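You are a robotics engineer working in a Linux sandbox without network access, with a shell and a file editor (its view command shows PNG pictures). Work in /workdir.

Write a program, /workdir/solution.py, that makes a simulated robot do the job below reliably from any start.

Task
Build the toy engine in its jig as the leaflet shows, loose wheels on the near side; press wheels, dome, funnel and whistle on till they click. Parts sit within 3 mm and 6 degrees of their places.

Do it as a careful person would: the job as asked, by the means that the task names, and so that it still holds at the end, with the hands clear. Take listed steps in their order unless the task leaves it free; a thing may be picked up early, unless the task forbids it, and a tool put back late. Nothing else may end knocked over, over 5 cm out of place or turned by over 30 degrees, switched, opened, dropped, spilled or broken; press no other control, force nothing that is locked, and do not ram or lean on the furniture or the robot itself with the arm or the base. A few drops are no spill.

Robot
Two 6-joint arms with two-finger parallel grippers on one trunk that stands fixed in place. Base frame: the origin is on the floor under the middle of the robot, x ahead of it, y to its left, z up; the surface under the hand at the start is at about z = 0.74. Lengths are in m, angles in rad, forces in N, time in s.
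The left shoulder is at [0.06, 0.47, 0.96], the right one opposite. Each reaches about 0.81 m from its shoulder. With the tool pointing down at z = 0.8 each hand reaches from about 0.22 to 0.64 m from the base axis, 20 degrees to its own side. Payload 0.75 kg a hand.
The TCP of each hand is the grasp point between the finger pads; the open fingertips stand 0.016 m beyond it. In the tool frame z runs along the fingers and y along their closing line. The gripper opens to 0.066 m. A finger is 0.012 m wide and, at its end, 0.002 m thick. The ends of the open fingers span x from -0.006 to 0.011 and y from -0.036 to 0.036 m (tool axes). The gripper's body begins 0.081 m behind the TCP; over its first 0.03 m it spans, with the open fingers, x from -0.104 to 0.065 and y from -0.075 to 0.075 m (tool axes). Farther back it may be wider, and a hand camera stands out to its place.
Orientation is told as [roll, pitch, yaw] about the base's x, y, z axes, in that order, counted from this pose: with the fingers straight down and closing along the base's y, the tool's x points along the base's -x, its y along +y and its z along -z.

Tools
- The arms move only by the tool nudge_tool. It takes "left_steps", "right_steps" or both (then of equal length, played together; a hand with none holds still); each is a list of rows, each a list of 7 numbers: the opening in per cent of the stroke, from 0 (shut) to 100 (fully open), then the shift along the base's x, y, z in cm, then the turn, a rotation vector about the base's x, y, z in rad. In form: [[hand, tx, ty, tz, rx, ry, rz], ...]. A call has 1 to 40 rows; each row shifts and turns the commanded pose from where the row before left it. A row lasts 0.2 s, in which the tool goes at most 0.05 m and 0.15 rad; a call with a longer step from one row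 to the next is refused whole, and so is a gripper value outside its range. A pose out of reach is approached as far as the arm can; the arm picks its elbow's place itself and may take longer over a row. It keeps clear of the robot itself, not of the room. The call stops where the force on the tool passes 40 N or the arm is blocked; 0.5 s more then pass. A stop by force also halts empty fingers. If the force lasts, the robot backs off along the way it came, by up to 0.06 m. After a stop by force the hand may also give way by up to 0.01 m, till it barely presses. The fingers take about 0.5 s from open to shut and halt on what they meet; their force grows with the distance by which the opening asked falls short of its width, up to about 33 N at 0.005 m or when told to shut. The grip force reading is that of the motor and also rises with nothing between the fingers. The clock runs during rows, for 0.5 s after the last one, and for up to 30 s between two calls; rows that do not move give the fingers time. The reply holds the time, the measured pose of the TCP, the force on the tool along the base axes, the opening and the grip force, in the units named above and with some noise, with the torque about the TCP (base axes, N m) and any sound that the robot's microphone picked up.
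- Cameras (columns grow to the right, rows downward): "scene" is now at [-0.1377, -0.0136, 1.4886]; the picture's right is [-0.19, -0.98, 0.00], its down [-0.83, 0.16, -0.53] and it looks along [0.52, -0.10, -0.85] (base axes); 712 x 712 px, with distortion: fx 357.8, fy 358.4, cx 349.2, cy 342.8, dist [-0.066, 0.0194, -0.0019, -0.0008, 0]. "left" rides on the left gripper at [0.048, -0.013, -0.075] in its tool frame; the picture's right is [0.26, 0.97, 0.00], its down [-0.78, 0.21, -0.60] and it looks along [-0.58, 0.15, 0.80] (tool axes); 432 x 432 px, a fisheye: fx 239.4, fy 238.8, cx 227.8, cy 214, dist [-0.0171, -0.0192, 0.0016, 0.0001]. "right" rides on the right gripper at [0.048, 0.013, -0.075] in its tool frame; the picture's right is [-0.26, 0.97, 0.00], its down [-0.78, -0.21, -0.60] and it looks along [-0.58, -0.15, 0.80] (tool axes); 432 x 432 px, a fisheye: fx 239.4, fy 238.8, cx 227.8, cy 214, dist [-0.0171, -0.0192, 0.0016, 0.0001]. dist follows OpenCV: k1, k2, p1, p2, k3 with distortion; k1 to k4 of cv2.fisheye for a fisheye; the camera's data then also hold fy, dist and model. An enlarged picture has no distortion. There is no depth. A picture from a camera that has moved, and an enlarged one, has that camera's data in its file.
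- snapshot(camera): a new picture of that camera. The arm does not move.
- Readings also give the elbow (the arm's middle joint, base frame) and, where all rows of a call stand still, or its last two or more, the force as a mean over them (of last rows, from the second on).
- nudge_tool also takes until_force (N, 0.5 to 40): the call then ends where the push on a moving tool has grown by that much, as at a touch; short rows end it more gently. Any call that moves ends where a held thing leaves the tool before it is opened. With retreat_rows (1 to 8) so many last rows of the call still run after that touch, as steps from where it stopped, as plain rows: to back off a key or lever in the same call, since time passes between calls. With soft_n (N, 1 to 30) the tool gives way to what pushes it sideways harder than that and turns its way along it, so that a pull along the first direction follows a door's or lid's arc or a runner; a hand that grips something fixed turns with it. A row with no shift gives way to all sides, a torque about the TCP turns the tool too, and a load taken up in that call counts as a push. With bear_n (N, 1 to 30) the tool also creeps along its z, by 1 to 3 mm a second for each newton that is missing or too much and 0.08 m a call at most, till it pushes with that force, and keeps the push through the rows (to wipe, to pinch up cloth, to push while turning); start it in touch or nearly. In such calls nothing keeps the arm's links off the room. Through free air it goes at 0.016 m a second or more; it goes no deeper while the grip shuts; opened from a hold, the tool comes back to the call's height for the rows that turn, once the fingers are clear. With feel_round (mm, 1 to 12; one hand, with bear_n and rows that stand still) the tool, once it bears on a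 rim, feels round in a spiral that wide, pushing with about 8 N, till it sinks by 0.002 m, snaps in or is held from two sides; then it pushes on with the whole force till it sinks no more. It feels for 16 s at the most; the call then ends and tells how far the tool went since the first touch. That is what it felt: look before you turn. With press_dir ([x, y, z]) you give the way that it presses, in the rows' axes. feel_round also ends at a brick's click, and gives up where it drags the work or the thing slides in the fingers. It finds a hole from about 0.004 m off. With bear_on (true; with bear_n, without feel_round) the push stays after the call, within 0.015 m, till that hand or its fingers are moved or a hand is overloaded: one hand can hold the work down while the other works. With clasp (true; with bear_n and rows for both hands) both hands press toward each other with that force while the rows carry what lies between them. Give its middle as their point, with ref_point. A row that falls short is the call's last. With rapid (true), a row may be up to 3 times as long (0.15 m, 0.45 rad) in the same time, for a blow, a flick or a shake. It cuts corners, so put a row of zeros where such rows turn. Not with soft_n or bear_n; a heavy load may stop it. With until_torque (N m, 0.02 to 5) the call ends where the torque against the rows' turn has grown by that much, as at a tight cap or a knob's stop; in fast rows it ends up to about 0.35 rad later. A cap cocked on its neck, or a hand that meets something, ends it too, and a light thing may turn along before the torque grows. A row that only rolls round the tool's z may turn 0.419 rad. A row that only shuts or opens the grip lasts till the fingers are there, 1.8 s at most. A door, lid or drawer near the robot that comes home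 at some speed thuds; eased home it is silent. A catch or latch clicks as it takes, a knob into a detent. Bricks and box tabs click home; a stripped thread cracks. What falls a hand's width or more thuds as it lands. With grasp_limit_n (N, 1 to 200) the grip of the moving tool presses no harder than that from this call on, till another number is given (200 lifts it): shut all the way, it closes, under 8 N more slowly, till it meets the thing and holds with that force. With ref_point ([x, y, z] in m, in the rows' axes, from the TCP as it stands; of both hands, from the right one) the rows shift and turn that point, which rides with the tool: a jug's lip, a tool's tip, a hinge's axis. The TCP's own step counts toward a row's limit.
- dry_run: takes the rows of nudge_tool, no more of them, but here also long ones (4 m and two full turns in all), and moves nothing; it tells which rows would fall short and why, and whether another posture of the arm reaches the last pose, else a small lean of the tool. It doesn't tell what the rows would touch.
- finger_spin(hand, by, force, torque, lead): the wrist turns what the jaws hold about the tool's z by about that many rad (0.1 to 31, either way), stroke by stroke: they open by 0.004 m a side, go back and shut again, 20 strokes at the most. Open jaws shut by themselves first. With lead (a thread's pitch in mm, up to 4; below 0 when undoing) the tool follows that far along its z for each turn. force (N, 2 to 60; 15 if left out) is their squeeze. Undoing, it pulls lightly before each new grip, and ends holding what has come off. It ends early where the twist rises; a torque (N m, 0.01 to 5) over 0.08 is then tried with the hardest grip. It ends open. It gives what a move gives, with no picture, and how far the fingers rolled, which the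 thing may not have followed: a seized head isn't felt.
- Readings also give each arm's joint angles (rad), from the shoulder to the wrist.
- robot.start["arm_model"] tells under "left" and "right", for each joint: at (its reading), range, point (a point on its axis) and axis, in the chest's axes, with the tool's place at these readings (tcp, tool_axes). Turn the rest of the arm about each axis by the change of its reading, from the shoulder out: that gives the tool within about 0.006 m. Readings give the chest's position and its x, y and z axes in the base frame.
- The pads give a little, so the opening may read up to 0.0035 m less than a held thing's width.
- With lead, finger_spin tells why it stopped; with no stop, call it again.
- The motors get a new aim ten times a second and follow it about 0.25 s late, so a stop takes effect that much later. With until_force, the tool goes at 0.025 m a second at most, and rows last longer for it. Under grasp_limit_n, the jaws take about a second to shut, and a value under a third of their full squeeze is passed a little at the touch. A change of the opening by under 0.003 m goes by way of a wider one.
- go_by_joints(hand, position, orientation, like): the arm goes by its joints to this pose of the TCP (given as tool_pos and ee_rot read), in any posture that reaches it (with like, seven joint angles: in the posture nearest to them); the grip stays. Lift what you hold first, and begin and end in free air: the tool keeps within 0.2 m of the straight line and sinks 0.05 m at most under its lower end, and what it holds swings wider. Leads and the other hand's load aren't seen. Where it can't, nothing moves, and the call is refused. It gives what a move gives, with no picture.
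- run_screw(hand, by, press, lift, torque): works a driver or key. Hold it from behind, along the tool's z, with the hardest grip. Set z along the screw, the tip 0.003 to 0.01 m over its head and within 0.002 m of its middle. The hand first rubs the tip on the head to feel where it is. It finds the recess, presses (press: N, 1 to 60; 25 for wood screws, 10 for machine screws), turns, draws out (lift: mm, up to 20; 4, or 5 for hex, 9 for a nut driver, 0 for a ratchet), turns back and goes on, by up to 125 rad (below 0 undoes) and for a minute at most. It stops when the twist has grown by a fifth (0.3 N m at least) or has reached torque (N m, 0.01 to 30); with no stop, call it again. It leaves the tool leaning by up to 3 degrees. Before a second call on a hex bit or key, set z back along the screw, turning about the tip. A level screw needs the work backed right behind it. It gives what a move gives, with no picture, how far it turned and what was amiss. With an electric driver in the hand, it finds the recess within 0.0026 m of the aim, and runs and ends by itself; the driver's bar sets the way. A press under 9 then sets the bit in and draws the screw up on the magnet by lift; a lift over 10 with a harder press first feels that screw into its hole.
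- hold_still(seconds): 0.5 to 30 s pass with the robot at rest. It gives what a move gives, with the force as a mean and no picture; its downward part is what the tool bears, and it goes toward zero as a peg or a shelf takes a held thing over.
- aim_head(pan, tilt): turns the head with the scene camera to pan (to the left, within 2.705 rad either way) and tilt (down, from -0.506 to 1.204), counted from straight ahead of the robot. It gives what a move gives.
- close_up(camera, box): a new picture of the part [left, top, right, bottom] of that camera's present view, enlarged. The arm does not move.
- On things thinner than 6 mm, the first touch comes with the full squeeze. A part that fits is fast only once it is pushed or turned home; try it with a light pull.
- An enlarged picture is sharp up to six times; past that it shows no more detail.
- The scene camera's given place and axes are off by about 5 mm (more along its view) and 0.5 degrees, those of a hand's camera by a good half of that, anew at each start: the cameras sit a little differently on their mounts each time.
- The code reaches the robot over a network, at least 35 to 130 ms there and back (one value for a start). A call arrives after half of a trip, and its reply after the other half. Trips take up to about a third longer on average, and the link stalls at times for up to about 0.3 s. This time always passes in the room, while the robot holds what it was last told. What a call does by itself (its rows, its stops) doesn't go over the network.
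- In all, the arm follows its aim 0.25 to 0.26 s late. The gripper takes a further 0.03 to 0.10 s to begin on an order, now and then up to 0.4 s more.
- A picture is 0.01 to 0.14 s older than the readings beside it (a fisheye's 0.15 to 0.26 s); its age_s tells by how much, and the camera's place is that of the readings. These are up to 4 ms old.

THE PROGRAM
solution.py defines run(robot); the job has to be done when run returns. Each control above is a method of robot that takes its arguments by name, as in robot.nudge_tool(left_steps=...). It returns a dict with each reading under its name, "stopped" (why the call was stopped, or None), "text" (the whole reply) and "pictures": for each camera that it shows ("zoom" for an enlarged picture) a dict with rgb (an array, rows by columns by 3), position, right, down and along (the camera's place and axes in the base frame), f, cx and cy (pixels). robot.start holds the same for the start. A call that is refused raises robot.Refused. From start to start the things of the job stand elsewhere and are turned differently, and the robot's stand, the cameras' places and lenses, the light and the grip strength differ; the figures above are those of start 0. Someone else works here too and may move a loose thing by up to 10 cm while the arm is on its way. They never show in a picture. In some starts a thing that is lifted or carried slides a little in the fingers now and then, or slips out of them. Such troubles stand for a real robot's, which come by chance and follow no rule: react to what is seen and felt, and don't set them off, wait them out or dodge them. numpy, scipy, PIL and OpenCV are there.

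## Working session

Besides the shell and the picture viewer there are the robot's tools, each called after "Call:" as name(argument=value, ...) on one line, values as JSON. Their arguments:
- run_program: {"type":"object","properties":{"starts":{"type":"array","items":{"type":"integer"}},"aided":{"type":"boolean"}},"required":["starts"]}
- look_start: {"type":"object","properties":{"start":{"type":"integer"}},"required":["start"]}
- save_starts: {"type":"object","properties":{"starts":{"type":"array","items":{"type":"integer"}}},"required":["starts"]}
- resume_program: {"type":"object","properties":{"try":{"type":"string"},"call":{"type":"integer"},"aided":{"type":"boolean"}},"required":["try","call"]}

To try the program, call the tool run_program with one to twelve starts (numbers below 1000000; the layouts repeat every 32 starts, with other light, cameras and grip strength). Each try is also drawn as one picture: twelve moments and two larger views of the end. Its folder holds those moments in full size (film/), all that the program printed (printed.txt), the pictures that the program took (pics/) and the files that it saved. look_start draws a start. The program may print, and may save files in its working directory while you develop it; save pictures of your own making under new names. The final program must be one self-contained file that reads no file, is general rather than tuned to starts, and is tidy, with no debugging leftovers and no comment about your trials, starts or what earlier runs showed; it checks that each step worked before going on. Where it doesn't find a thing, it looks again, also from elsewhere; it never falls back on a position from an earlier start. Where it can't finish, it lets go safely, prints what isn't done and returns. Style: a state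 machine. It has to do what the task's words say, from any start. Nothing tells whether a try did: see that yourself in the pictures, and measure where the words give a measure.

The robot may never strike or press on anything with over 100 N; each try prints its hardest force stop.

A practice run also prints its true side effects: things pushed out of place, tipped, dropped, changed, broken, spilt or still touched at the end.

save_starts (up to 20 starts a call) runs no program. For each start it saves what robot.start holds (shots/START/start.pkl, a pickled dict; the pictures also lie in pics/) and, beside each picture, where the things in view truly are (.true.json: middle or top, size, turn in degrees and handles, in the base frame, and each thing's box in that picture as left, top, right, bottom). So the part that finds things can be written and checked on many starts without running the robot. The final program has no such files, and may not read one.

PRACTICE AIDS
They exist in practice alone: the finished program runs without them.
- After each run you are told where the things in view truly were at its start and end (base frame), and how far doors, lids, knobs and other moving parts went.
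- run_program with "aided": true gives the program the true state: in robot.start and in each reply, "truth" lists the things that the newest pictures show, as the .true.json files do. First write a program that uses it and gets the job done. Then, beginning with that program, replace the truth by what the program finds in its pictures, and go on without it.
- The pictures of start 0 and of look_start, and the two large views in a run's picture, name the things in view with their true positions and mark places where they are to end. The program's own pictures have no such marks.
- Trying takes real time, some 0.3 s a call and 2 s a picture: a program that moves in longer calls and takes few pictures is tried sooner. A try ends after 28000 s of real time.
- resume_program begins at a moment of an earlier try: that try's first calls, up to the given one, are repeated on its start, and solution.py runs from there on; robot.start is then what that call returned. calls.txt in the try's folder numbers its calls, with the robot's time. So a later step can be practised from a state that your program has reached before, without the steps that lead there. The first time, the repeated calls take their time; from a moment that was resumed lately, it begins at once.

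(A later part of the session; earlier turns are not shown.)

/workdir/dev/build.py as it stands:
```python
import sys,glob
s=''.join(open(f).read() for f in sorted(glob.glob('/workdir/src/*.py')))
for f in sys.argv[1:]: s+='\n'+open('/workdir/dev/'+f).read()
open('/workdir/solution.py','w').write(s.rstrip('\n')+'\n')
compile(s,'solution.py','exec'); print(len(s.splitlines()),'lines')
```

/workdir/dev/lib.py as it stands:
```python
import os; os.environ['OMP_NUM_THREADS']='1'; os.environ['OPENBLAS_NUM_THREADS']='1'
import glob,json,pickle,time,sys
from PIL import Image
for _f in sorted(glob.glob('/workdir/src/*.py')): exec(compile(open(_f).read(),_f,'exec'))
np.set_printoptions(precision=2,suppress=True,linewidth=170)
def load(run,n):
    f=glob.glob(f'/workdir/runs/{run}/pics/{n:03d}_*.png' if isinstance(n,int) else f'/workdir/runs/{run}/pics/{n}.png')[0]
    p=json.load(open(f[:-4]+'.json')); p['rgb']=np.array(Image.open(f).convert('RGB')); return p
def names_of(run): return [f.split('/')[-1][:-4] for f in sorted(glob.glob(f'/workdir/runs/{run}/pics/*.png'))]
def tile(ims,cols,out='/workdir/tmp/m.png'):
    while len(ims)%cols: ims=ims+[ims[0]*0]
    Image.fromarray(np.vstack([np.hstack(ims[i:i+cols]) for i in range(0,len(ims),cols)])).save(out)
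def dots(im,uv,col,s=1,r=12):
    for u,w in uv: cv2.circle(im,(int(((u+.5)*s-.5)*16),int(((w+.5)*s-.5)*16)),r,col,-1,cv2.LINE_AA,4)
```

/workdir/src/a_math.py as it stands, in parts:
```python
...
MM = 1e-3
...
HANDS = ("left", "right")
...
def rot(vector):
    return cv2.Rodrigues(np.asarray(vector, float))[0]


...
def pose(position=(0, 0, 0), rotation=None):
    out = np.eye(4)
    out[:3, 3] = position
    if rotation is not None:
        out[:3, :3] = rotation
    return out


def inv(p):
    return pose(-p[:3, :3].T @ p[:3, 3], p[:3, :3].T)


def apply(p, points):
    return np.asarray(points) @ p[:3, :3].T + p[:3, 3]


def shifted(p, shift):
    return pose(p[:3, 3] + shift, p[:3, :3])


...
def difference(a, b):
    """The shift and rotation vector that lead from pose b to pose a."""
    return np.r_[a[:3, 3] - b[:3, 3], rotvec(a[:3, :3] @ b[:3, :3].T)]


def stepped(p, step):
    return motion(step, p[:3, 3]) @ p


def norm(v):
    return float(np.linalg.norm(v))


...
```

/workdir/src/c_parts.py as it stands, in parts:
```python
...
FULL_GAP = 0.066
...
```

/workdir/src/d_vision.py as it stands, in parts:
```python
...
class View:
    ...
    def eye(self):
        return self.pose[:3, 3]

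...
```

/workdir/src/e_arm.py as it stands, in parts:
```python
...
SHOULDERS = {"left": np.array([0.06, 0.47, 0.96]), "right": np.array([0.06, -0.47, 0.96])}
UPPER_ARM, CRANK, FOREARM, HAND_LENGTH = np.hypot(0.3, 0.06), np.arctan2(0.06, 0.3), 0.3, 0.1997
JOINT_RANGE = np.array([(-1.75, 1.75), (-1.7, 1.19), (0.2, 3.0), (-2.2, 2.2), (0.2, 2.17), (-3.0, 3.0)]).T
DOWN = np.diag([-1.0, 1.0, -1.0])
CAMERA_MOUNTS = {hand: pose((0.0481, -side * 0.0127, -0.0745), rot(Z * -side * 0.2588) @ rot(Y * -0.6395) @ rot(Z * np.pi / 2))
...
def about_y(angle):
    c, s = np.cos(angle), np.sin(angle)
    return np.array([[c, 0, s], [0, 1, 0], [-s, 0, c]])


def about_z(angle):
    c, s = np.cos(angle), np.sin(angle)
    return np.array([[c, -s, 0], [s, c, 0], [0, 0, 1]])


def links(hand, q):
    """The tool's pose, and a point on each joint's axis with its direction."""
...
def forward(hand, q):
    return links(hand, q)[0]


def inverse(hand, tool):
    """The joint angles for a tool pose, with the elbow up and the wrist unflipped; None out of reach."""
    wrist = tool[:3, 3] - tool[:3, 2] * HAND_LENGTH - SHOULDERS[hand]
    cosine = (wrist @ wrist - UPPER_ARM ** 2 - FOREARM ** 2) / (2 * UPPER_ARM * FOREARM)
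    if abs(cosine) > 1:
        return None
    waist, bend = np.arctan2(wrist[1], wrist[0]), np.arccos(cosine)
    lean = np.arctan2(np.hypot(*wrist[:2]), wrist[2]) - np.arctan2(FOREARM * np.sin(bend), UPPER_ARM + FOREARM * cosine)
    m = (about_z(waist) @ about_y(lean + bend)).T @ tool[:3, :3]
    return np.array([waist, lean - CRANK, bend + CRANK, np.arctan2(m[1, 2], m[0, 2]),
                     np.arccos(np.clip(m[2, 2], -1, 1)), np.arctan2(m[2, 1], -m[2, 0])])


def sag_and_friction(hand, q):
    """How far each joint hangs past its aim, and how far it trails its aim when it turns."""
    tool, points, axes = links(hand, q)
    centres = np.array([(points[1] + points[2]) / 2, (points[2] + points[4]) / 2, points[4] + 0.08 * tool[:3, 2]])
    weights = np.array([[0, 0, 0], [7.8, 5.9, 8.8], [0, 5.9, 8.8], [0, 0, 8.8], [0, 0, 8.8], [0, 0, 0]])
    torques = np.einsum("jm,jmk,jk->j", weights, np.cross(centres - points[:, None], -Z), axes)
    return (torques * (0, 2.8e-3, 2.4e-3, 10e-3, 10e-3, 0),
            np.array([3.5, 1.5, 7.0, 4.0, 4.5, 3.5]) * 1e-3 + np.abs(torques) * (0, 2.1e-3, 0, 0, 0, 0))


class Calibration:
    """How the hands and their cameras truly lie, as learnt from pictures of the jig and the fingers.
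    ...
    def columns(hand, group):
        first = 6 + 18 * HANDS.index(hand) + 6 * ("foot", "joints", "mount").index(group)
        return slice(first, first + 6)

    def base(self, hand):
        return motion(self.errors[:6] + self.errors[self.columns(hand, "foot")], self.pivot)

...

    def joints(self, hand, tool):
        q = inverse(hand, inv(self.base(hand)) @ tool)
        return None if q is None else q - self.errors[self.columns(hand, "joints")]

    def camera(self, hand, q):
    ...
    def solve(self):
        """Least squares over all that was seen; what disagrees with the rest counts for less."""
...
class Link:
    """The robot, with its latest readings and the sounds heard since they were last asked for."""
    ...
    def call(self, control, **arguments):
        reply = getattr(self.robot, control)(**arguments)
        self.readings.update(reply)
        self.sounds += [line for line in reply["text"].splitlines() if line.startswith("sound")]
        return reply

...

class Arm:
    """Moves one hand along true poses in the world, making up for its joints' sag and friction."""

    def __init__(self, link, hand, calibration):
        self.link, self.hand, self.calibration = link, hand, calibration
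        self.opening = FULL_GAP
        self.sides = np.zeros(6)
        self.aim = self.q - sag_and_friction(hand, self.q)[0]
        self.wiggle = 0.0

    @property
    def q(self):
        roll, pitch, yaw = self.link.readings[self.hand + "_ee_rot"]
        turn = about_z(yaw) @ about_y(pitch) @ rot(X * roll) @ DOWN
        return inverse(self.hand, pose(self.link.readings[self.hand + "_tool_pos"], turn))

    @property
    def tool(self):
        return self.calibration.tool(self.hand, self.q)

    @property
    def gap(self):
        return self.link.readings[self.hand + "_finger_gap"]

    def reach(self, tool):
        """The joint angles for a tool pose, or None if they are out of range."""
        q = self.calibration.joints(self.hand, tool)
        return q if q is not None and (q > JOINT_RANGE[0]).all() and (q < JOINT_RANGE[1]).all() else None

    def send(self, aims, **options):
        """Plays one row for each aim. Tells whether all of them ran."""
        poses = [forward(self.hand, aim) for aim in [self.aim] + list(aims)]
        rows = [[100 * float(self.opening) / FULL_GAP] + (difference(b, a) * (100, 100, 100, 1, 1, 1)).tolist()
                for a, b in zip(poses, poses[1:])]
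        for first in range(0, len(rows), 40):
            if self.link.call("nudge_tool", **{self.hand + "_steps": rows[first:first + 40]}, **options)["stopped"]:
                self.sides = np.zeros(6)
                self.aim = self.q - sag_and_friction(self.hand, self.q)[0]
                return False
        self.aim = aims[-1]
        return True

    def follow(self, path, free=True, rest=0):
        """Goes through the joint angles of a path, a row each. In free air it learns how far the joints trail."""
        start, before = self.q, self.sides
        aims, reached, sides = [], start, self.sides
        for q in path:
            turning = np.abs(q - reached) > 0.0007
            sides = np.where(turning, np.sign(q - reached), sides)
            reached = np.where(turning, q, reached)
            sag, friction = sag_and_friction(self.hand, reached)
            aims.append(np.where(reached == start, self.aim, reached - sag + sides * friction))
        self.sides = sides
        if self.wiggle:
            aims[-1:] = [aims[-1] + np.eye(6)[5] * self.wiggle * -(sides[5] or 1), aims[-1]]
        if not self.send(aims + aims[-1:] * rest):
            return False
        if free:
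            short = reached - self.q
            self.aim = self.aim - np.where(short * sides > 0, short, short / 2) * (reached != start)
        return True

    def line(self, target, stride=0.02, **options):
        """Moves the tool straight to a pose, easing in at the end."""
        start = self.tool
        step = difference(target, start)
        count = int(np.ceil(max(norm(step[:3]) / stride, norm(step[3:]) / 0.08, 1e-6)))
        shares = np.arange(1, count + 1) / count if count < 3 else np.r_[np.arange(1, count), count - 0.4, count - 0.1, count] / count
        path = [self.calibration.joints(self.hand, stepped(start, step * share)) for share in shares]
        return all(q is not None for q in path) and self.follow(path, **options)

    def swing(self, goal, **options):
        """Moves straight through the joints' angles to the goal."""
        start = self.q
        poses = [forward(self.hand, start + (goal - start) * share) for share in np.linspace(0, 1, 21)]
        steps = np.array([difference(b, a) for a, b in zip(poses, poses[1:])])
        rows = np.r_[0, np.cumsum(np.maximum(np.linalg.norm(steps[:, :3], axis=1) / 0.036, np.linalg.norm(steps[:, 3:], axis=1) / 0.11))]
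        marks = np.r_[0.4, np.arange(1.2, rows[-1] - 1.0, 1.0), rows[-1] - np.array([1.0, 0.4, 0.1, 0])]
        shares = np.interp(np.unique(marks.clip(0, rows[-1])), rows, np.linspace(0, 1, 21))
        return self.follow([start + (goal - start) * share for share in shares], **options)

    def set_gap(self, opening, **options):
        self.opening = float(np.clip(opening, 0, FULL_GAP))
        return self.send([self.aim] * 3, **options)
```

```bash
cd /workdir && cat > dev/an6.py <<'E'
exec(open('/workdir/dev/lib.py').read())
np.set_printoptions(precision=1,suppress=True,linewidth=200)
log=pickle.load(open(sorted(glob.glob('/workdir/runs/010*'))[0]+'/log.pkl','rb'))
import itertools
n=0
for tag,g in itertools.groupby(log,key=lambda r:r[0].rstrip('0')):
    g=list(g); n+=1
    print(tag,'dt',g[1][3]-g[0][3])
    Q=np.array([r[4][[0,1,3,4,5,6]]-r[1] for r in g])*1e3
    for j in range(6): print(' j',j,' '.join('%.0f'%v for v in Q[:,j]))
    for j in range(3): print(' p',j,' '.join('%.1f'%v for v in [(forward('right',r[2])-forward('right',g[0][2]))[j,3]*1e3 for r in g]))
    print(' F',' '.join('%.0f'%r[5][0] for r in g))
E
python3 dev/an6.py
```

```text
ramp dt 0.8999999999999986
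 j 0 0 -0 -1 -1 -2 -2 -3 -3 -4 -3 -4 -4 -3 -3 -2
 j 1 7 8 8 7 7 6 6 5 5 4 5 4 4 7 8
 j 2 14 12 13 13 14 14 14 14 15 15 16 16 17 11 9
 j 3 -7 -5 -6 -6 -5 -2 -1 -1 -2 -2 -3 -3 -4 -4 -5
 j 4 -2 -3 -3 -4 -4 -3 -3 -4 -4 -5 -5 -6 -6 0 1
 j 5 2 2 2 3 3 -3 -3 -2 -2 -1 -1 -0 1 1 1
 p 0 0.0 -0.2 -0.3 -0.3 -0.3 -0.6 -0.5 -0.5 -0.5 -1.1 -1.1 -1.1 -1.6 -1.5 -1.2
 p 1 0.0 0.5 0.5 0.5 0.6 1.3 1.3 1.4 1.5 1.9 2.0 2.0 3.1 3.2 3.6
 p 2 0.0 0.0 0.5 0.5 0.5 0.6 0.6 0.6 0.6 0.8 0.8 0.7 0.4 -0.2 0.0
 F -6 -5 -4 -2 -3 -6 -5 -5 -5 -4 -4 -4 -4 -6 -6
rev dt 0.8000000000000007
 j 0 0 0 2 2 3 3 1 2 2 4 2 1 1 0 2 0 1 1 1 0 -2 -4 -5 -1 -3 -4 -4 -4 -4 -5 -3 -2 -4 -4 -3 -5 -3 -3 -4 -2
 j 1 10 12 14 16 18 20 22 24 26 28 30 32 33 35 35 35 32 34 34 36 33 31 29 27 25 23 19 17 15 13 11 9 9 8 6 6 9 7 5 5
 j 2 7 5 3 1 -1 -0 -2 2 -0 -1 3 1 -0 -0 3 1 6 4 4 2 4 6 8 10 12 14 11 11 13 13 14 16 14 14 15 15 8 10 12 14
 j 3 -1 3 -4 -2 0 2 4 1 3 -2 0 2 4 6 4 6 5 5 4 6 4 2 0 -2 1 -1 -3 2 0 -2 -4 -6 -3 0 -2 0 -2 -4 -1 -3
 j 4 3 5 7 4 6 6 8 3 7 7 4 4 6 7 2 4 -0 2 1 3 1 -1 -3 -5 -2 -4 5 3 1 -0 -2 -4 -0 -1 -1 -3 4 2 -2 -0
 j 5 -1 -5 0 -2 -4 -6 -8 -8 -9 -4 -6 -8 -10 -12 -10 -9 -9 -9 -9 -10 -6 -2 -2 0 -1 1 3 -1 1 3 5 7 4 3 5 3 5 2 -1 1
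 p 0 0.0 0.3 1.4 2.0 3.2 3.8 4.2 5.3 5.9 6.6 7.6 8.2 9.2 10.0 10.6 11.3 11.9 12.8 13.5 14.3 14.4 14.3 13.8 12.4 11.0 10.7 9.2 8.6 7.9 7.5 6.5 5.6 4.5 4.3 3.3 2.7 1.9 1.4 1.2 -0.6
 p 1 0.0 -0.3 -1.7 -1.9 -3.0 -3.8 -4.9 -6.4 -7.8 -8.7 -10.3 -11.5 -12.4 -14.1 -15.0 -16.0 -17.9 -19.2 -20.1 -21.4 -21.7 -21.7 -21.2 -19.2 -18.5 -18.1 -16.7 -15.2 -14.5 -13.5 -11.7 -10.4 -9.5 -8.3 -6.6 -5.8 -3.8 -2.8 -2.0 -0.7
 p 2 0.0 0.0 -0.5 -0.6 -0.7 -1.4 -1.5 -3.3 -3.4 -3.5 -5.3 -5.3 -5.5 -5.5 -6.1 -5.9 -5.2 -5.0 -4.7 -4.7 -4.5 -4.4 -4.3 -4.2 -4.0 -3.6 -2.0 -1.3 -1.1 -0.5 0.2 0.0 1.1 0.3 1.0 0.7 0.7 0.7 0.8 0.1
 F -2 -3 1 4 0 4 4 4 -0 5 7 8 7 7 7 7 8 4 8 6 6 4 4 5 1 -0 -4 -0 -1 -4 -4 -2 -6 -6 -7 -4 -6 0 -3 -6
ramp dt 0.8000000000000043
 j 0 1 0 -0 -1 -1 -2 -2 0 -0 -1 -1 -2 -2 -3 -3
 j 1 9 8 8 9 13 13 13 12 12 11 11 10 10 11 11
 j 2 9 9 7 8 3 4 4 5 5 6 6 8 7 6 6
 j 3 1 2 2 1 1 0 -0 -1 -1 -2 1 2 2 1 1
 j 4 -2 -1 -0 -1 1 0 -0 -1 -1 -2 -4 -3 -3 -2 -2
 j 5 2 1 2 2 3 3 -2 -2 -1 -1 -0 0 1 1 2
 p 0 0.0 -0.2 -0.2 -0.1 0.5 0.5 0.4 -0.5 -0.5 -0.6 -0.7 -1.2 -1.2 -1.2 -1.2
 p 1 0.0 0.2 0.2 0.3 0.6 0.7 0.7 2.1 2.1 2.1 2.7 2.6 2.7 2.7 2.8
 p 2 0.0 -0.2 -0.3 -0.3 -1.1 -1.1 -1.2 -1.2 -1.3 -1.4 -2.2 -2.4 -2.4 -2.3 -2.2
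 F -7 -6 -6 -8 -8 -3 -0 -1 -0 -1 3 -7 -7 -9 -7
rev dt 0.9000000000000057
 j 0 -1 1 2 2 2 2 4 3 3 3 4 4 4 3 3 1 3 4 2 4 2 -0 -2 -2 -2 -1 -3 -3 -3 -2 -4 -2 -1 1 -1 -2 -2 -0 -2 -3
 j 1 13 15 17 19 21 23 25 27 29 31 33 35 37 36 38 36 38 38 35 37 35 31 29 27 25 23 21 19 17 15 13 11 9 11 11 10 8 6 13 11
 j 2 2 0 2 0 3 1 -1 -1 -5 7 7 5 3 6 6 5 3 3 6 4 6 8 9 7 7 9 10 12 8 10 9 9 11 8 6 8 10 12 2 4
 j 3 3 5 5 9 7 9 8 6 8 7 5 7 4 6 3 5 3 4 6 4 2 -0 2 -0 -1 -3 4 -0 4 2 1 1 -1 -3 -0 2 -0 -2 1 3
 j 4 -0 2 2 4 -1 1 3 5 7 -3 -1 1 3 -2 -0 -3 -1 1 -2 -0 -2 -4 -3 -1 -3 -5 -2 -4 1 -1 -2 -4 -6 -1 -1 -1 -5 -7 2 -2
 j 5 -0 -2 -4 -6 -2 -4 -5 -7 -9 -2 -4 -6 -8 -6 -8 -7 -5 -7 -4 -4 -1 1 2 -2 -0 4 1 1 3 -0 -5 -3 1 3 5 3 -0 2 -0 2
 p 0 0.0 0.0 0.4 1.2 1.8 2.6 3.0 4.0 4.8 5.9 6.3 6.6 8.1 9.2 10.1 11.4 11.8 12.7 13.2 14.0 14.0 14.0 13.0 12.4 12.0 10.7 9.2 9.2 7.6 7.0 7.0 6.0 4.7 3.9 3.1 2.3 1.9 0.8 0.4 -0.2
 p 1 0.0 0.0 -0.3 -1.6 -2.3 -3.0 -3.7 -5.5 -6.2 -7.3 -9.1 -9.4 -11.7 -12.6 -13.8 -14.9 -15.4 -16.7 -18.0 -18.8 -18.8 -18.8 -18.9 -17.8 -17.1 -15.1 -14.1 -13.3 -12.7 -11.4 -10.8 -9.2 -7.5 -6.2 -5.4 -4.2 -3.6 -1.8 -0.9 0.6
 p 2 0.0 0.0 -0.7 -0.6 -2.4 -2.3 -2.2 -1.7 -1.5 -5.6 -5.4 -5.2 -4.7 -5.3 -4.6 -4.0 -3.3 -3.3 -2.4 -1.9 -1.7 -1.5 -0.8 0.7 0.7 0.7 0.9 1.0 2.4 2.5 3.4 3.3 3.5 3.3 2.3 1.9 1.9 1.5 0.4 -0.2
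 F -1 0 4 -2 6 5 2 -1 3 8 4 5 4 10 3 9 9 3 3 4 4 6 0 -3 3 3 -3 -2 -6 -1 -7 -5 -6 -7 -8 -0 -6 -7 -5 2
```

```bash
cd /workdir && cat > dev/kin4.py <<'E'
exec(open('/workdir/dev/lib.py').read())
from scipy.optimize import least_squares
rows=[]
for f in glob.glob('/workdir/runs/006_*/log.pkl'):
    for e in pickle.load(open(f,'rb')):
        r=e['r']
        if 'left_tool_pos' in r and e['tag']!='fr':
            for h in HANDS: rows.append((h,tuple(r[h+'_joint angles']),tuple(r[h+'_tool_pos']),tuple(r[h+'_ee_rot']),tuple(r['chest position'])))
rows=list({(r[0],r[1]):r for r in rows}.values()); print(len(rows))
SG={'left':np.array([-1,1,1,-1,1,-1.]),'right':np.ones(6)}
def res(p):
    global UPPER_ARM,CRANK,FOREARM,HAND_LENGTH
    UPPER_ARM,CRANK,FOREARM,HAND_LENGTH=p[:4]; SHOULDERS['left']=p[4:7]; SHOULDERS['right']=p[4:7]*[1,-1,1]
    out=[]
    for h,q,P,(ro,pi,ya),c in rows:
        T=forward(h,np.array(q)[[0,1,3,4,5,6]]*SG[h]); out.append(difference(pose(P,about_z(ya)@about_y(pi)@rot(X*ro)@DOWN),T)*[1e3,1e3,1e3,300,300,300])
    return np.array(out)
p0=np.array([np.hypot(.3,.06),np.arctan2(.06,.3),.3,.1997,.06,.47,.96])
r=res(p0); print(r.mean(0),r.std(0))
s=least_squares(lambda p:res(p).ravel(),p0); r=res(s.x); print(np.round(s.x*1e3,2),np.round(p0*1e3,2),r.mean(0),r.std(0))
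print(set(r[4] for r in rows))
p=load('006_start1',14); print({k:v for k,v in p.items() if k!='rgb'})
E
python3 dev/kin4.py
```

```text
304
[-0.27  0.01 -0.02 -0.01 -0.15 -0.  ] [0.26 0.35 0.36 0.32 0.34 0.41]
[305.86 196.11 299.9  199.8   60.08 469.97 960.06] [305.94 197.4  300.   199.7   60.   470.   960.  ] [ 0.   -0.    0.   -0.01 -0.15 -0.  ] [0.25 0.25 0.32 0.32 0.34 0.41]
{(0.0, 0.0001, 0.96), (0.0001, 0.0002, 0.96), (-0.0001, -0.0, 0.9599), (0.0001, 0.0001, 0.96), (0.0001, -0.0, 0.9599), (0.0, 0.0, 0.96)}
{'position': [0.294, -0.0796, 1.0041], 'right': [-0.8007, 0.5989, -0.0149], 'down': [0.2998, 0.4222, 0.8555], 'along': [0.5186, 0.6805, -0.5176], 'f': 239.4, 'cx': 227.8, 'cy': 214.0, 'fy': 238.8, 'dist': [-0.0171, -0.0192, 0.0016, 0.0001], 'model': 'fisheye', 'age_s': 0.217}
```

```bash
cd /workdir && python3 - <<'E'
s=open('src/e_arm.py').read()
s=s.replace("UPPER_ARM, CRANK, FOREARM, HAND_LENGTH = np.hypot(0.3, 0.06), np.arctan2(0.06, 0.3), 0.3, 0.1997","UPPER_ARM, CRANK, FOREARM, HAND_LENGTH = 0.30586, 0.1961, 0.2999, 0.1998")
a=s.index("def inverse(hand, tool):"); b=s.index("def sag_and_friction")
s=s[:a]+'''def inverse(hand, tools):
    """The joint angles for tool poses, with the elbow up and the wrist unflipped; NaN out of reach."""
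    x, y, z = np.moveaxis(tools[..., :3, 3] - tools[..., :3, 2] * HAND_LENGTH - SHOULDERS[hand], -1, 0)
    cosine = (x * x + y * y + z * z - UPPER_ARM ** 2 - FOREARM ** 2) / (2 * UPPER_ARM * FOREARM)
    waist, bend = np.arctan2(y, x), np.arccos(np.where(np.abs(cosine) < 1, cosine, np.nan))
    lean = np.arctan2(np.hypot(x, y), z) - np.arctan2(FOREARM * np.sin(bend), UPPER_ARM + FOREARM * cosine)
    c, s, cp, sp = np.cos(waist), np.sin(waist), np.cos(lean + bend), np.sin(lean + bend)
    forearm = np.array([[c * cp, s * cp, -sp], [-s, c, 0 * c], [c * sp, s * sp, cp]])
    m = np.einsum("ij...,...jk->ik...", forearm, tools[..., :3, :3])
    return np.stack([waist, lean - CRANK, bend + CRANK, np.arctan2(m[1, 2], m[0, 2]),
                     np.arccos(m[2, 2].clip(-1, 1)), np.arctan2(m[2, 1], -m[2, 0])], -1)


def jacobian(hand, q, point=(0, 0, 0)):
    """How a point of the tool shifts and turns with each joint."""
    tool, points, axes = links(hand, q)
    return np.c_[np.cross(axes, apply(tool, point) - points), axes].T


'''+s[b:]
s=s.replace('''        q = inverse(hand, inv(self.base(hand)) @ tool)
        return None if q is None else q - self.errors[self.columns(hand, "joints")]
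''','''        return inverse(hand, inv(self.base(hand)) @ tools) - self.errors[self.columns(hand, "joints")]
''').replace("def joints(self, hand, tool):","def joints(self, hand, tools):")
open('src/e_arm.py','w').write(s)
E
cat > dev/an7.py <<'E'
exec(open('/workdir/dev/lib.py').read())
log=pickle.load(open(sorted(glob.glob('/workdir/runs/010*'))[0]+'/log.pkl','rb'))
for part in (log[:55],log[55:]):
  A=[];B=[]
  for tag,aim,q,t,j,F,T in part:
    q=j[[0,1,3,4,5,6]]; tau=jacobian('right',q).T@np.r_[F,T]; A.append(tau); B.append((aim-q+sag_and_friction('right',q)[0])*1e3)
  A=np.array(A);B=np.array(B)
  print(sag_and_friction('right',q)[0]*1e3,sag_and_friction('right',q)[1]*1e3)
  for k in range(6):
    c=np.polyfit(A[:,k],B[:,k],1); print(k,'slope,off',c,'res',np.std(B[:,k]-np.polyval(c,A[:,k])).round(2),'tau sd',A[:,k].std().round(2),'range',A[:,k].min().round(2),A[:,k].max().round(2))
E
python3 dev/an7.py
```

```text
[ 0.   18.9   8.8  -1.84  1.81  0.  ] [ 3.5  15.67  7.    4.    4.5   3.5 ]
0 slope,off [1.83 1.01] res 2.36 tau sd 0.39 range -0.75 0.9
1 slope,off [-1.75  2.4 ] res 10.98 tau sd 0.51 range -0.82 1.4
2 slope,off [-3.08  1.06] res 3.5 tau sd 1.53 range -2.5 2.66
3 slope,off [-9.19 -1.86] res 3.1 tau sd 0.17 range -0.46 0.36
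4 slope,off [1.85 1.55] res 3.39 tau sd 1.03 range -1.62 1.44
5 slope,off [21.48  1.76] res 4.72 tau sd 0.03 range -0.06 0.08
[ 0.   21.77  7.96  2.56 -1.89  0.  ] [ 3.5  17.83  7.    4.    4.5   3.5 ]
0 slope,off [-2.56 -0.33] res 1.77 tau sd 0.59 range -0.95 1.0
1 slope,off [-2.66  2.77] res 10.18 tau sd 0.61 range -1.04 1.41
2 slope,off [-1.    2.22] res 3.15 tau sd 1.36 range -2.67 2.32
3 slope,off [-3.51  0.36] res 2.92 tau sd 0.14 range -0.25 0.43
4 slope,off [ 0.23 -0.85] res 2.61 tau sd 1.18 range -2.35 1.92
5 slope,off [-41.84   1.46] res 3.36 tau sd 0.03 range -0.07 0.08
```

```bash
cd /workdir && python3 - <<'E'
s=open('src/e_arm.py').read()
s=s.replace("np.array([3.5, 1.5, 7.0, 4.0, 4.5, 3.5]) * 1e-3 + np.abs(torques) * (0, 2.1e-3, 0, 0, 0, 0))","np.array([2.3, 1.2, 4.5, 2.8, 2.5, 3.5]) * 1e-3 + np.abs(torques) * (0, 1.6e-3, 0, 0, 0, 0))")
s=s.replace("(0, 2.8e-3, 2.4e-3, 10e-3, 10e-3, 0)","(0, 2.9e-3, 2.1e-3, 4e-3, 4e-3, 0)")
a=s.index("class Arm:")
s=s[:a]+'''class Arm:
    """Moves one hand along true poses in the world, making up for its joints' sag and friction.

    goal is where the joints are being steered to, and aim is what the motors are told for that."""

    def __init__(self, link, hand, calibration):
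        self.link, self.hand, self.calibration = link, hand, calibration
        self.opening = FULL_GAP
        self.read()
        self.anchor(np.zeros(6))

    def read(self):
        """Takes the joints' angles from their own coarse readings and from the finer pose of the tool."""
        readings = self.link.readings
        angles = np.array(readings[self.hand + "_joint angles"])[[0, 1, 3, 4, 5, 6]] * JOINT_SIGNS[self.hand]
        roll, pitch, yaw = readings[self.hand + "_ee_rot"]
        tool = pose(readings[self.hand + "_tool_pos"], about_z(yaw) @ about_y(pitch) @ rot(X * roll) @ DOWN)
        weights = np.repeat([6.0, 0.5], 3)
        rows = np.r_[jacobian(self.hand, angles) * weights[:, None] * (np.arange(6) < 3)[:, None] * 0
                     + jacobian(self.hand, angles) * weights[:, None], np.eye(6)]
        miss = np.r_[difference(tool, forward(self.hand, angles)) * weights, np.zeros(6)]
        self.q = angles + np.linalg.lstsq(rows, miss, rcond=None)[0]
        self.gap = readings[self.hand + "_finger_gap"]

    def anchor(self, sides):
        """Infers the motors' aim from where the joints have come to rest."""
        sag, friction = sag_and_friction(self.hand, self.q)
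        self.goal, self.sides, self.aim = self.q, sides, self.q - sag + sides * friction

    @property
    def tool(self):
        return self.calibration.tool(self.hand, self.q)

    @property
    def steered(self):
        return self.calibration.tool(self.hand, self.goal)

    def reach(self, tools):
        """The joint angles for tool poses; NaN where they are out of range."""
        q = self.calibration.joints(self.hand, tools)
        return np.where(((q > JOINT_RANGE[0]) & (q < JOINT_RANGE[1])).all(-1, keepdims=True), q, np.nan)

    def follow(self, path, openings=None, **options):
        """Goes through the joint angles of a path, a row each. Tells whether all of the rows ran."""
        rows = []
        for q, opening in zip(path, openings or itertools.repeat(self.opening)):
            turning = ((q - self.goal) * self.sides > 0) | (np.abs(q - self.goal) > 0.001)
            self.sides, self.goal = np.where(turning, np.sign(q - self.goal), self.sides), np.where(turning, q, self.goal)
            sag, friction = sag_and_friction(self.hand, self.goal)
            before, self.aim, self.opening = self.aim, self.goal - sag + self.sides * friction, opening
            step = difference(forward(self.hand, self.aim), forward(self.hand, before))
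            rows.append([100 * float(np.clip(opening / FULL_GAP, 0, 1))] + (step * (100, 100, 100, 1, 1, 1)).tolist())
        for first in range(0, len(rows), 40):
            reply = self.link.call("nudge_tool", **{self.hand + "_steps": rows[first:first + 40]}, **options)
            self.read()
            if reply["stopped"]:
                self.anchor(np.zeros(6))
                return False
        return True

    def swing(self, *goals):
        """Moves through free air, straight through the joints' angles from goal to goal."""
        knots = np.array([self.goal, *goals])
        path = np.concatenate([np.linspace(a, b, 16, endpoint=False) for a, b in zip(knots, knots[1:])] + [knots[-1:]])
        poses = [forward(self.hand, q) for q in path]
        steps = np.array([difference(b, a) for a, b in zip(poses, poses[1:])])
        rows = np.r_[0, np.cumsum(np.linalg.norm(steps / np.repeat([0.032, 0.11], 3), axis=1))]
        marks = np.r_[0.4, np.arange(1.2, rows[-1] - 1.0, 1.0), rows[-1] - np.array([1.0, 0.4, 0.1, 0])]
        marks = np.unique(marks.clip(min(0.1, rows[-1]), rows[-1]))
        done = self.follow(np.stack([np.interp(marks, rows, column) for column in path.T], 1))
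        if done and norm(difference(self.tool, self.steered)[:3]) > 4 * MM:
            self.anchor(self.sides)
        return done

    def glide(self, target, stride=0.015, **options):
        """Steers the tool straight to a pose, easing in at the end."""
        start = self.steered
        step = difference(target, start)
        count = int(np.ceil(max(norm(step[:3]) / stride, norm(step[3:]) / 0.08, 1e-6)))
        shares = np.arange(1, count + 1) / count if count < 3 else np.r_[np.arange(1, count), count - 0.3, count] / count
        path = self.calibration.joints(self.hand, np.array([stepped(start, step * share) for share in shares]))
        return bool(np.isfinite(path).all()) and self.follow(path, **options)

    def shift(self, vector, stride=0.015, **options):
        return self.glide(shifted(self.steered, vector), stride, **options)

    def miss(self, target, point):
        """How far a point of the tool has to shift, and the tool to turn, to get to the target."""
        return difference(target @ pose(point), self.tool @ pose(point))

    def correction(self, miss, point, tolerances):
        """The joints' steps that best take away a miss. A joint that has to turn back is used the least."""
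        slopes = jacobian(self.hand, self.q, point) / tolerances[:, None]
        doubts = np.full(6, 0.008)
        for _ in range(2):
            step = np.linalg.solve(slopes.T @ slopes + np.diag(doubts ** -2.0), slopes.T @ (miss / tolerances))
            doubts = np.where(step * self.sides < 0, REVERSAL_DOUBTS, 0.008)
        return step

    def settle(self, target, tolerances, point=np.zeros(3), tries=8):
        """Corrects the tool's pose till each part of its miss is within the tolerances."""
        for _ in range(tries):
            miss = self.miss(target, point)
            excess = np.abs(miss / tolerances).max()
            if excess < 1:
                return True
            self.follow([self.goal + self.correction(miss, point, tolerances * 0.5 / max(1, excess / 2))])
        return np.abs(self.miss(target, point) / tolerances).max() < 1

    def set_gap(self, opening, **options):
        return self.follow([self.goal] * 3, [opening] * 3, **options)


'''
s=s.replace('''        rows = np.r_[jacobian(self.hand, angles) * weights[:, None] * (np.arange(6) < 3)[:, None] * 0
                     + jacobian(self.hand, angles) * weights[:, None], np.eye(6)]''','''        rows = np.r_[jacobian(self.hand, angles) * weights[:, None], np.eye(6)]''')
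s=s.replace("DOWN = np.diag","""JOINT_SIGNS = {"left": np.array([-1, 1, 1, -1, 1, -1]), "right": np.ones(6)}
REVERSAL_DOUBTS = np.array([3.0, 0.7, 1.5, 5.0, 5.0, 5.0]) * 1e-3
DOWN = np.diag""")
open('src/e_arm.py','w').write(s)
E
cat > dev/e5.py <<'E'
import pickle
np.set_printoptions(precision=2,suppress=True,linewidth=170)
def run(robot):
    link=Link(robot); cal=Calibration(np.array([.48,0,.78])); arms={h:Arm(link,h,cal) for h in HANDS}
    rs=np.random.RandomState(0); out=open('o.txt','w'); log=[]
    for h,k in (('left',1),('right',-1)):
        a=arms[h]; T=pose([.25,k*.55,1.12],DOWN); a.swing(a.reach(T))
    a=arms['right']; tol=np.array([.6e-3,.6e-3,1.5e-3,.012,.012,.012])
    for i in range(14):
        while True:
            T=pose([rs.uniform(.35,.55),rs.uniform(-.3,0),.99],rot(np.r_[rs.randn(2)*.3,0])@rot(Z*rs.uniform(-1.5,1.5))@DOWN)
            if a.reach(T)[2]>.6 and np.isfinite(a.reach(shifted(T,-Z*.06))).all(): break
        a.swing(a.reach(shifted(T,Z*.03))); e0=a.miss(shifted(T,Z*.03),np.zeros(3)); a.glide(T); e1=a.miss(T,np.zeros(3)); es=[]
        for j in range(10):
            ok=a.settle(T,tol,tries=1); es.append(a.miss(T,np.zeros(3)))
            if ok: break
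        ds=[]
        for j in range(1,7):
            a.shift(-Z*.003); ds.append(a.miss(shifted(T,-Z*.003*j),np.zeros(3)))
        a.shift(-Z*.042,.006); ds.append(a.miss(shifted(T,-Z*.06),np.zeros(3)))
        log.append((a.q,e0,e1,np.array(es),np.array(ds)))
    pickle.dump(log,open('log.pkl','wb'))
E
cat > dev/an5.py <<'E'
exec(open('/workdir/dev/lib.py').read())
np.set_printoptions(precision=1)
for d in sorted(glob.glob(f'/workdir/runs/{sys.argv[1]}*')):
  log=pickle.load(open(d+'/log.pkl','rb'))
  print('swing',np.array([l[1] for l in log]).mean(0)*1e3,np.array([l[1] for l in log]).std(0)*1e3,'glide',np.array([l[2] for l in log]).mean(0)*1e3,np.array([l[2] for l in log]).std(0)*1e3)
  print('n',[len(l[3]) for l in log]); D=np.array([l[4] for l in log])*1e3
  print('down rms xy',np.sqrt((D[:,:,:2]**2).sum(2).mean(0)),'z mean',D[:,:,2].mean(0),'z sd',D[:,:,2].std(0))
  for l in log:
    if len(l[3])>5: print(l[0][2].round(2),' '.join('(%.1f %.1f %.1f|%.0f)'%(*(e[:3]*1e3),abs(e[3:]).max()*1e3) for e in l[3]))
E
python3 dev/build.py e5.py
```

```text
908 lines
```

Call:
run_program(starts=[0,1], aided=true)

```text
start 0: the program ran to its end; ended at 228 s after 171 calls; force stops 0; side effects: none; picture: runs/011_start0/film.png
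truly, at the start (base frame, m): wheeled axle middle [0.33, 0.175, 0.773], turned 126.0 degrees; walnut keeper middle [0.328, 0.112, 0.749], turned 113.0 degrees; wheeled axle middle [0.679, 0.133, 0.773], turned 136.0 degrees; walnut keeper middle [0.465, -0.011, 0.749], turned -7.0 degrees; wheeled axle middle [0.462, 0.298, 0.773], turned -92.0 degrees; walnut keeper middle [0.376, -0.132, 0.749], turned 131.0 degrees; yellow buffer beam middle [0.377, -0.068, 0.75], turned 43.0 degrees; yellow buffer beam middle [0.39, 0.045, 0.75], turned 83.0 degrees; walnut footplate middle [0.632, -0.193, 0.745], turned -82.0 degrees; green boiler middle [0.649, -0.425, 0.762], turned 168.0 degrees; black smokebox middle [0.55, -0.584, 0.762], turned 65.0 degrees; blue cab middle [0.379, -0.497, 0.773], turned 81.0 degrees; white cab roof middle [0.382, -0.269, 0.745], turned 114.0 degrees; loose red wheel middle [0.569, -0.018, 0.746], turned 91.0 degrees; loose red wheel middle [0.428, 0.121, 0.746], turned 128.0 degrees; loose red wheel middle [0.596, 0.125, 0.746], turned -84.0 degrees
truly, at the end (base frame, m): wheeled axle middle [0.33, 0.175, 0.773], turned 126.0 degrees; walnut keeper middle [0.328, 0.112, 0.749], turned 113.0 degrees; wheeled axle middle [0.679, 0.133, 0.773], turned 136.0 degrees; walnut keeper middle [0.465, -0.011, 0.749], turned -7.0 degrees; wheeled axle middle [0.462, 0.298, 0.773], turned -92.0 degrees; walnut keeper middle [0.376, -0.132, 0.749], turned 131.0 degrees; yellow buffer beam middle [0.377, -0.068, 0.75], turned 43.0 degrees; yellow buffer beam middle [0.39, 0.045, 0.75], turned 83.0 degrees; walnut footplate middle [0.632, -0.193, 0.745], turned -82.0 degrees; green boiler middle [0.649, -0.425, 0.762], turned 168.0 degrees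; black smokebox middle [0.55, -0.584, 0.762], turned 65.0 degrees; blue cab middle [0.379, -0.497, 0.773], turned 81.0 degrees; white cab roof middle [0.382, -0.269, 0.745], turned 114.0 degrees; loose red wheel middle [0.569, -0.018, 0.746], turned 91.0 degrees; loose red wheel middle [0.428, 0.121, 0.746], turned 128.0 degrees; loose red wheel middle [0.596, 0.125, 0.746], turned -84.0 degrees

start 1: the program ran to its end; ended at 237 s after 184 calls; force stops 0; side effects: none; picture: runs/011_start1/film.png
truly, at the start (base frame, m): wheeled axle middle [0.618, -0.066, 0.773], turned 66.0 degrees; walnut keeper middle [0.584, 0.23, 0.749], turned -10.0 degrees; wheeled axle middle [0.42, 0.122, 0.773], turned -171.0 degrees; walnut keeper middle [0.441, 0.432, 0.749], turned -87.0 degrees; wheeled axle middle [0.446, 0.507, 0.773], turned -6.0 degrees; walnut keeper middle [0.529, 0.46, 0.749], turned -53.0 degrees; yellow buffer beam middle [0.588, 0.051, 0.75], turned 180.0 degrees; yellow buffer beam middle [0.441, 0.275, 0.75], turned -49.0 degrees; walnut footplate middle [0.42, -0.047, 0.745], turned -96.0 degrees; green boiler middle [0.626, -0.235, 0.762], turned 77.0 degrees; black smokebox middle [0.428, -0.427, 0.762], turned 47.0 degrees; blue cab middle [0.465, -0.223, 0.773], turned -142.0 degrees; white cab roof middle [0.732, -0.426, 0.745], turned -164.0 degrees; loose red wheel middle [0.65, 0.076, 0.746], turned 140.0 degrees; loose red wheel middle [0.633, 0.339, 0.746], turned -63.0 degrees; loose red wheel middle [0.52, 0.303, 0.746], turned -105.0 degrees
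truly, at the end (base frame, m): walnut keeper middle [0.584, 0.23, 0.749], turned -10.0 degrees; wheeled axle middle [0.42, 0.122, 0.773], turned -171.0 degrees; walnut keeper middle [0.441, 0.432, 0.749], turned -87.0 degrees; wheeled axle middle [0.446, 0.507, 0.773], turned -6.0 degrees; walnut keeper middle [0.529, 0.46, 0.749], turned -53.0 degrees; yellow buffer beam middle [0.588, 0.051, 0.75], turned 180.0 degrees; yellow buffer beam middle [0.441, 0.275, 0.75], turned -49.0 degrees; walnut footplate middle [0.42, -0.047, 0.745], turned -96.0 degrees; green boiler middle [0.626, -0.235, 0.762], turned 77.0 degrees; black smokebox middle [0.428, -0.427, 0.762], turned 47.0 degrees; blue cab middle [0.465, -0.223, 0.773], turned -142.0 degrees; white cab roof middle [0.732, -0.426, 0.745], turned -164.0 degrees; loose red wheel middle [0.65, 0.076, 0.746], turned 140.0 degrees; loose red wheel middle [0.633, 0.339, 0.746], turned -63.0 degrees; loose red wheel middle [0.52, 0.303, 0.746], turned -105.0 degrees; yellow dome middle [0.526, -0.336, 0.752], turned 140.0 degrees
```

```bash
cd /workdir && python3 dev/an5.py 011
```

```text
swing [ 1.1  1.   0.3  1.5 -1.3  2.9] [1.1 1.3 1.8 4.2 3.5 3.5] glide [ 1.   0.7 -1.8 -0.4  0.2  4.3] [0.9 0.9 1.7 3.9 3.7 2.7]
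n [1, 4, 1, 1, 1, 6, 5, 3, 7, 4, 3, 1, 4, 2]
down rms xy [1.  1.1 1.1 1.2 1.3 1.2 1.8] z mean [-0.7 -1.  -1.1 -1.4 -1.4 -1.8 -1.4] z sd [1.3 1.7 1.6 1.8 1.7 2.1 2.1]
1.1 (0.6 0.5 1.2|8) (-0.8 0.3 1.9|12) (0.1 1.0 0.8|10) (1.2 0.5 0.4|6) (0.6 0.2 0.3|10) (0.5 0.1 0.1|11)
1.42 (-1.0 0.0 1.2|3) (0.4 -1.0 2.3|5) (-0.3 0.0 2.1|10) (-0.7 0.4 2.1|10) (-0.6 0.1 2.1|10) (0.7 -0.5 1.4|11) (0.1 0.1 1.4|10)
swing [ 0.6  0.7  0.4 -0.5 -2.6  1.4] [0.9 1.1 1.9 3.4 3.  4.1] glide [ 0.4  0.5 -1.9 -3.5 -0.8  1.8] [0.9 1.  1.8 3.9 3.6 2.3]
n [10, 2, 7, 3, 1, 7, 1, 1, 3, 8, 3, 3, 4, 3]
down rms xy [0.8 0.9 1.  1.  1.1 1.1 1. ] z mean [-1.2 -1.5 -1.6 -1.8 -1.8 -2.  -1.4] z sd [1.5 1.4 1.3 1.5 1.5 1.9 1.3]
1.51 (1.1 0.4 2.5|12) (0.2 -0.6 2.3|7) (-0.2 -0.5 2.1|7) (-0.8 0.1 2.2|6) (0.0 0.3 1.7|14) (-0.1 0.2 1.0|13) (-1.1 0.3 0.7|7) (-0.7 -0.3 0.7|7) (-0.7 -0.3 0.6|7) (1.0 0.3 1.3|16)
1.91 (0.6 0.6 2.1|10) (-0.2 -0.2 2.1|5) (-0.2 -0.3 2.0|4) (-0.6 -0.3 1.5|5) (-0.4 0.5 0.7|13) (1.0 -0.6 1.2|8) (-0.0 -0.2 0.5|11)
1.08 (0.2 -0.8 -0.1|6) (0.7 -0.5 1.5|4) (-0.0 1.4 1.4|2) (0.9 -0.8 1.2|2) (0.3 0.7 0.3|1) (-0.0 1.2 0.0|2) (0.2 0.2 -0.2|5)
1.75 (0.0 0.8 -0.2|3) (0.1 -0.8 1.0|5) (0.9 -0.8 1.5|4) (0.5 1.1 2.7|6) (-0.6 0.2 0.9|3) (-0.9 -0.1 0.4|2) (-1.1 -0.0 0.5|2) (0.4 0.4 -0.3|11)
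```

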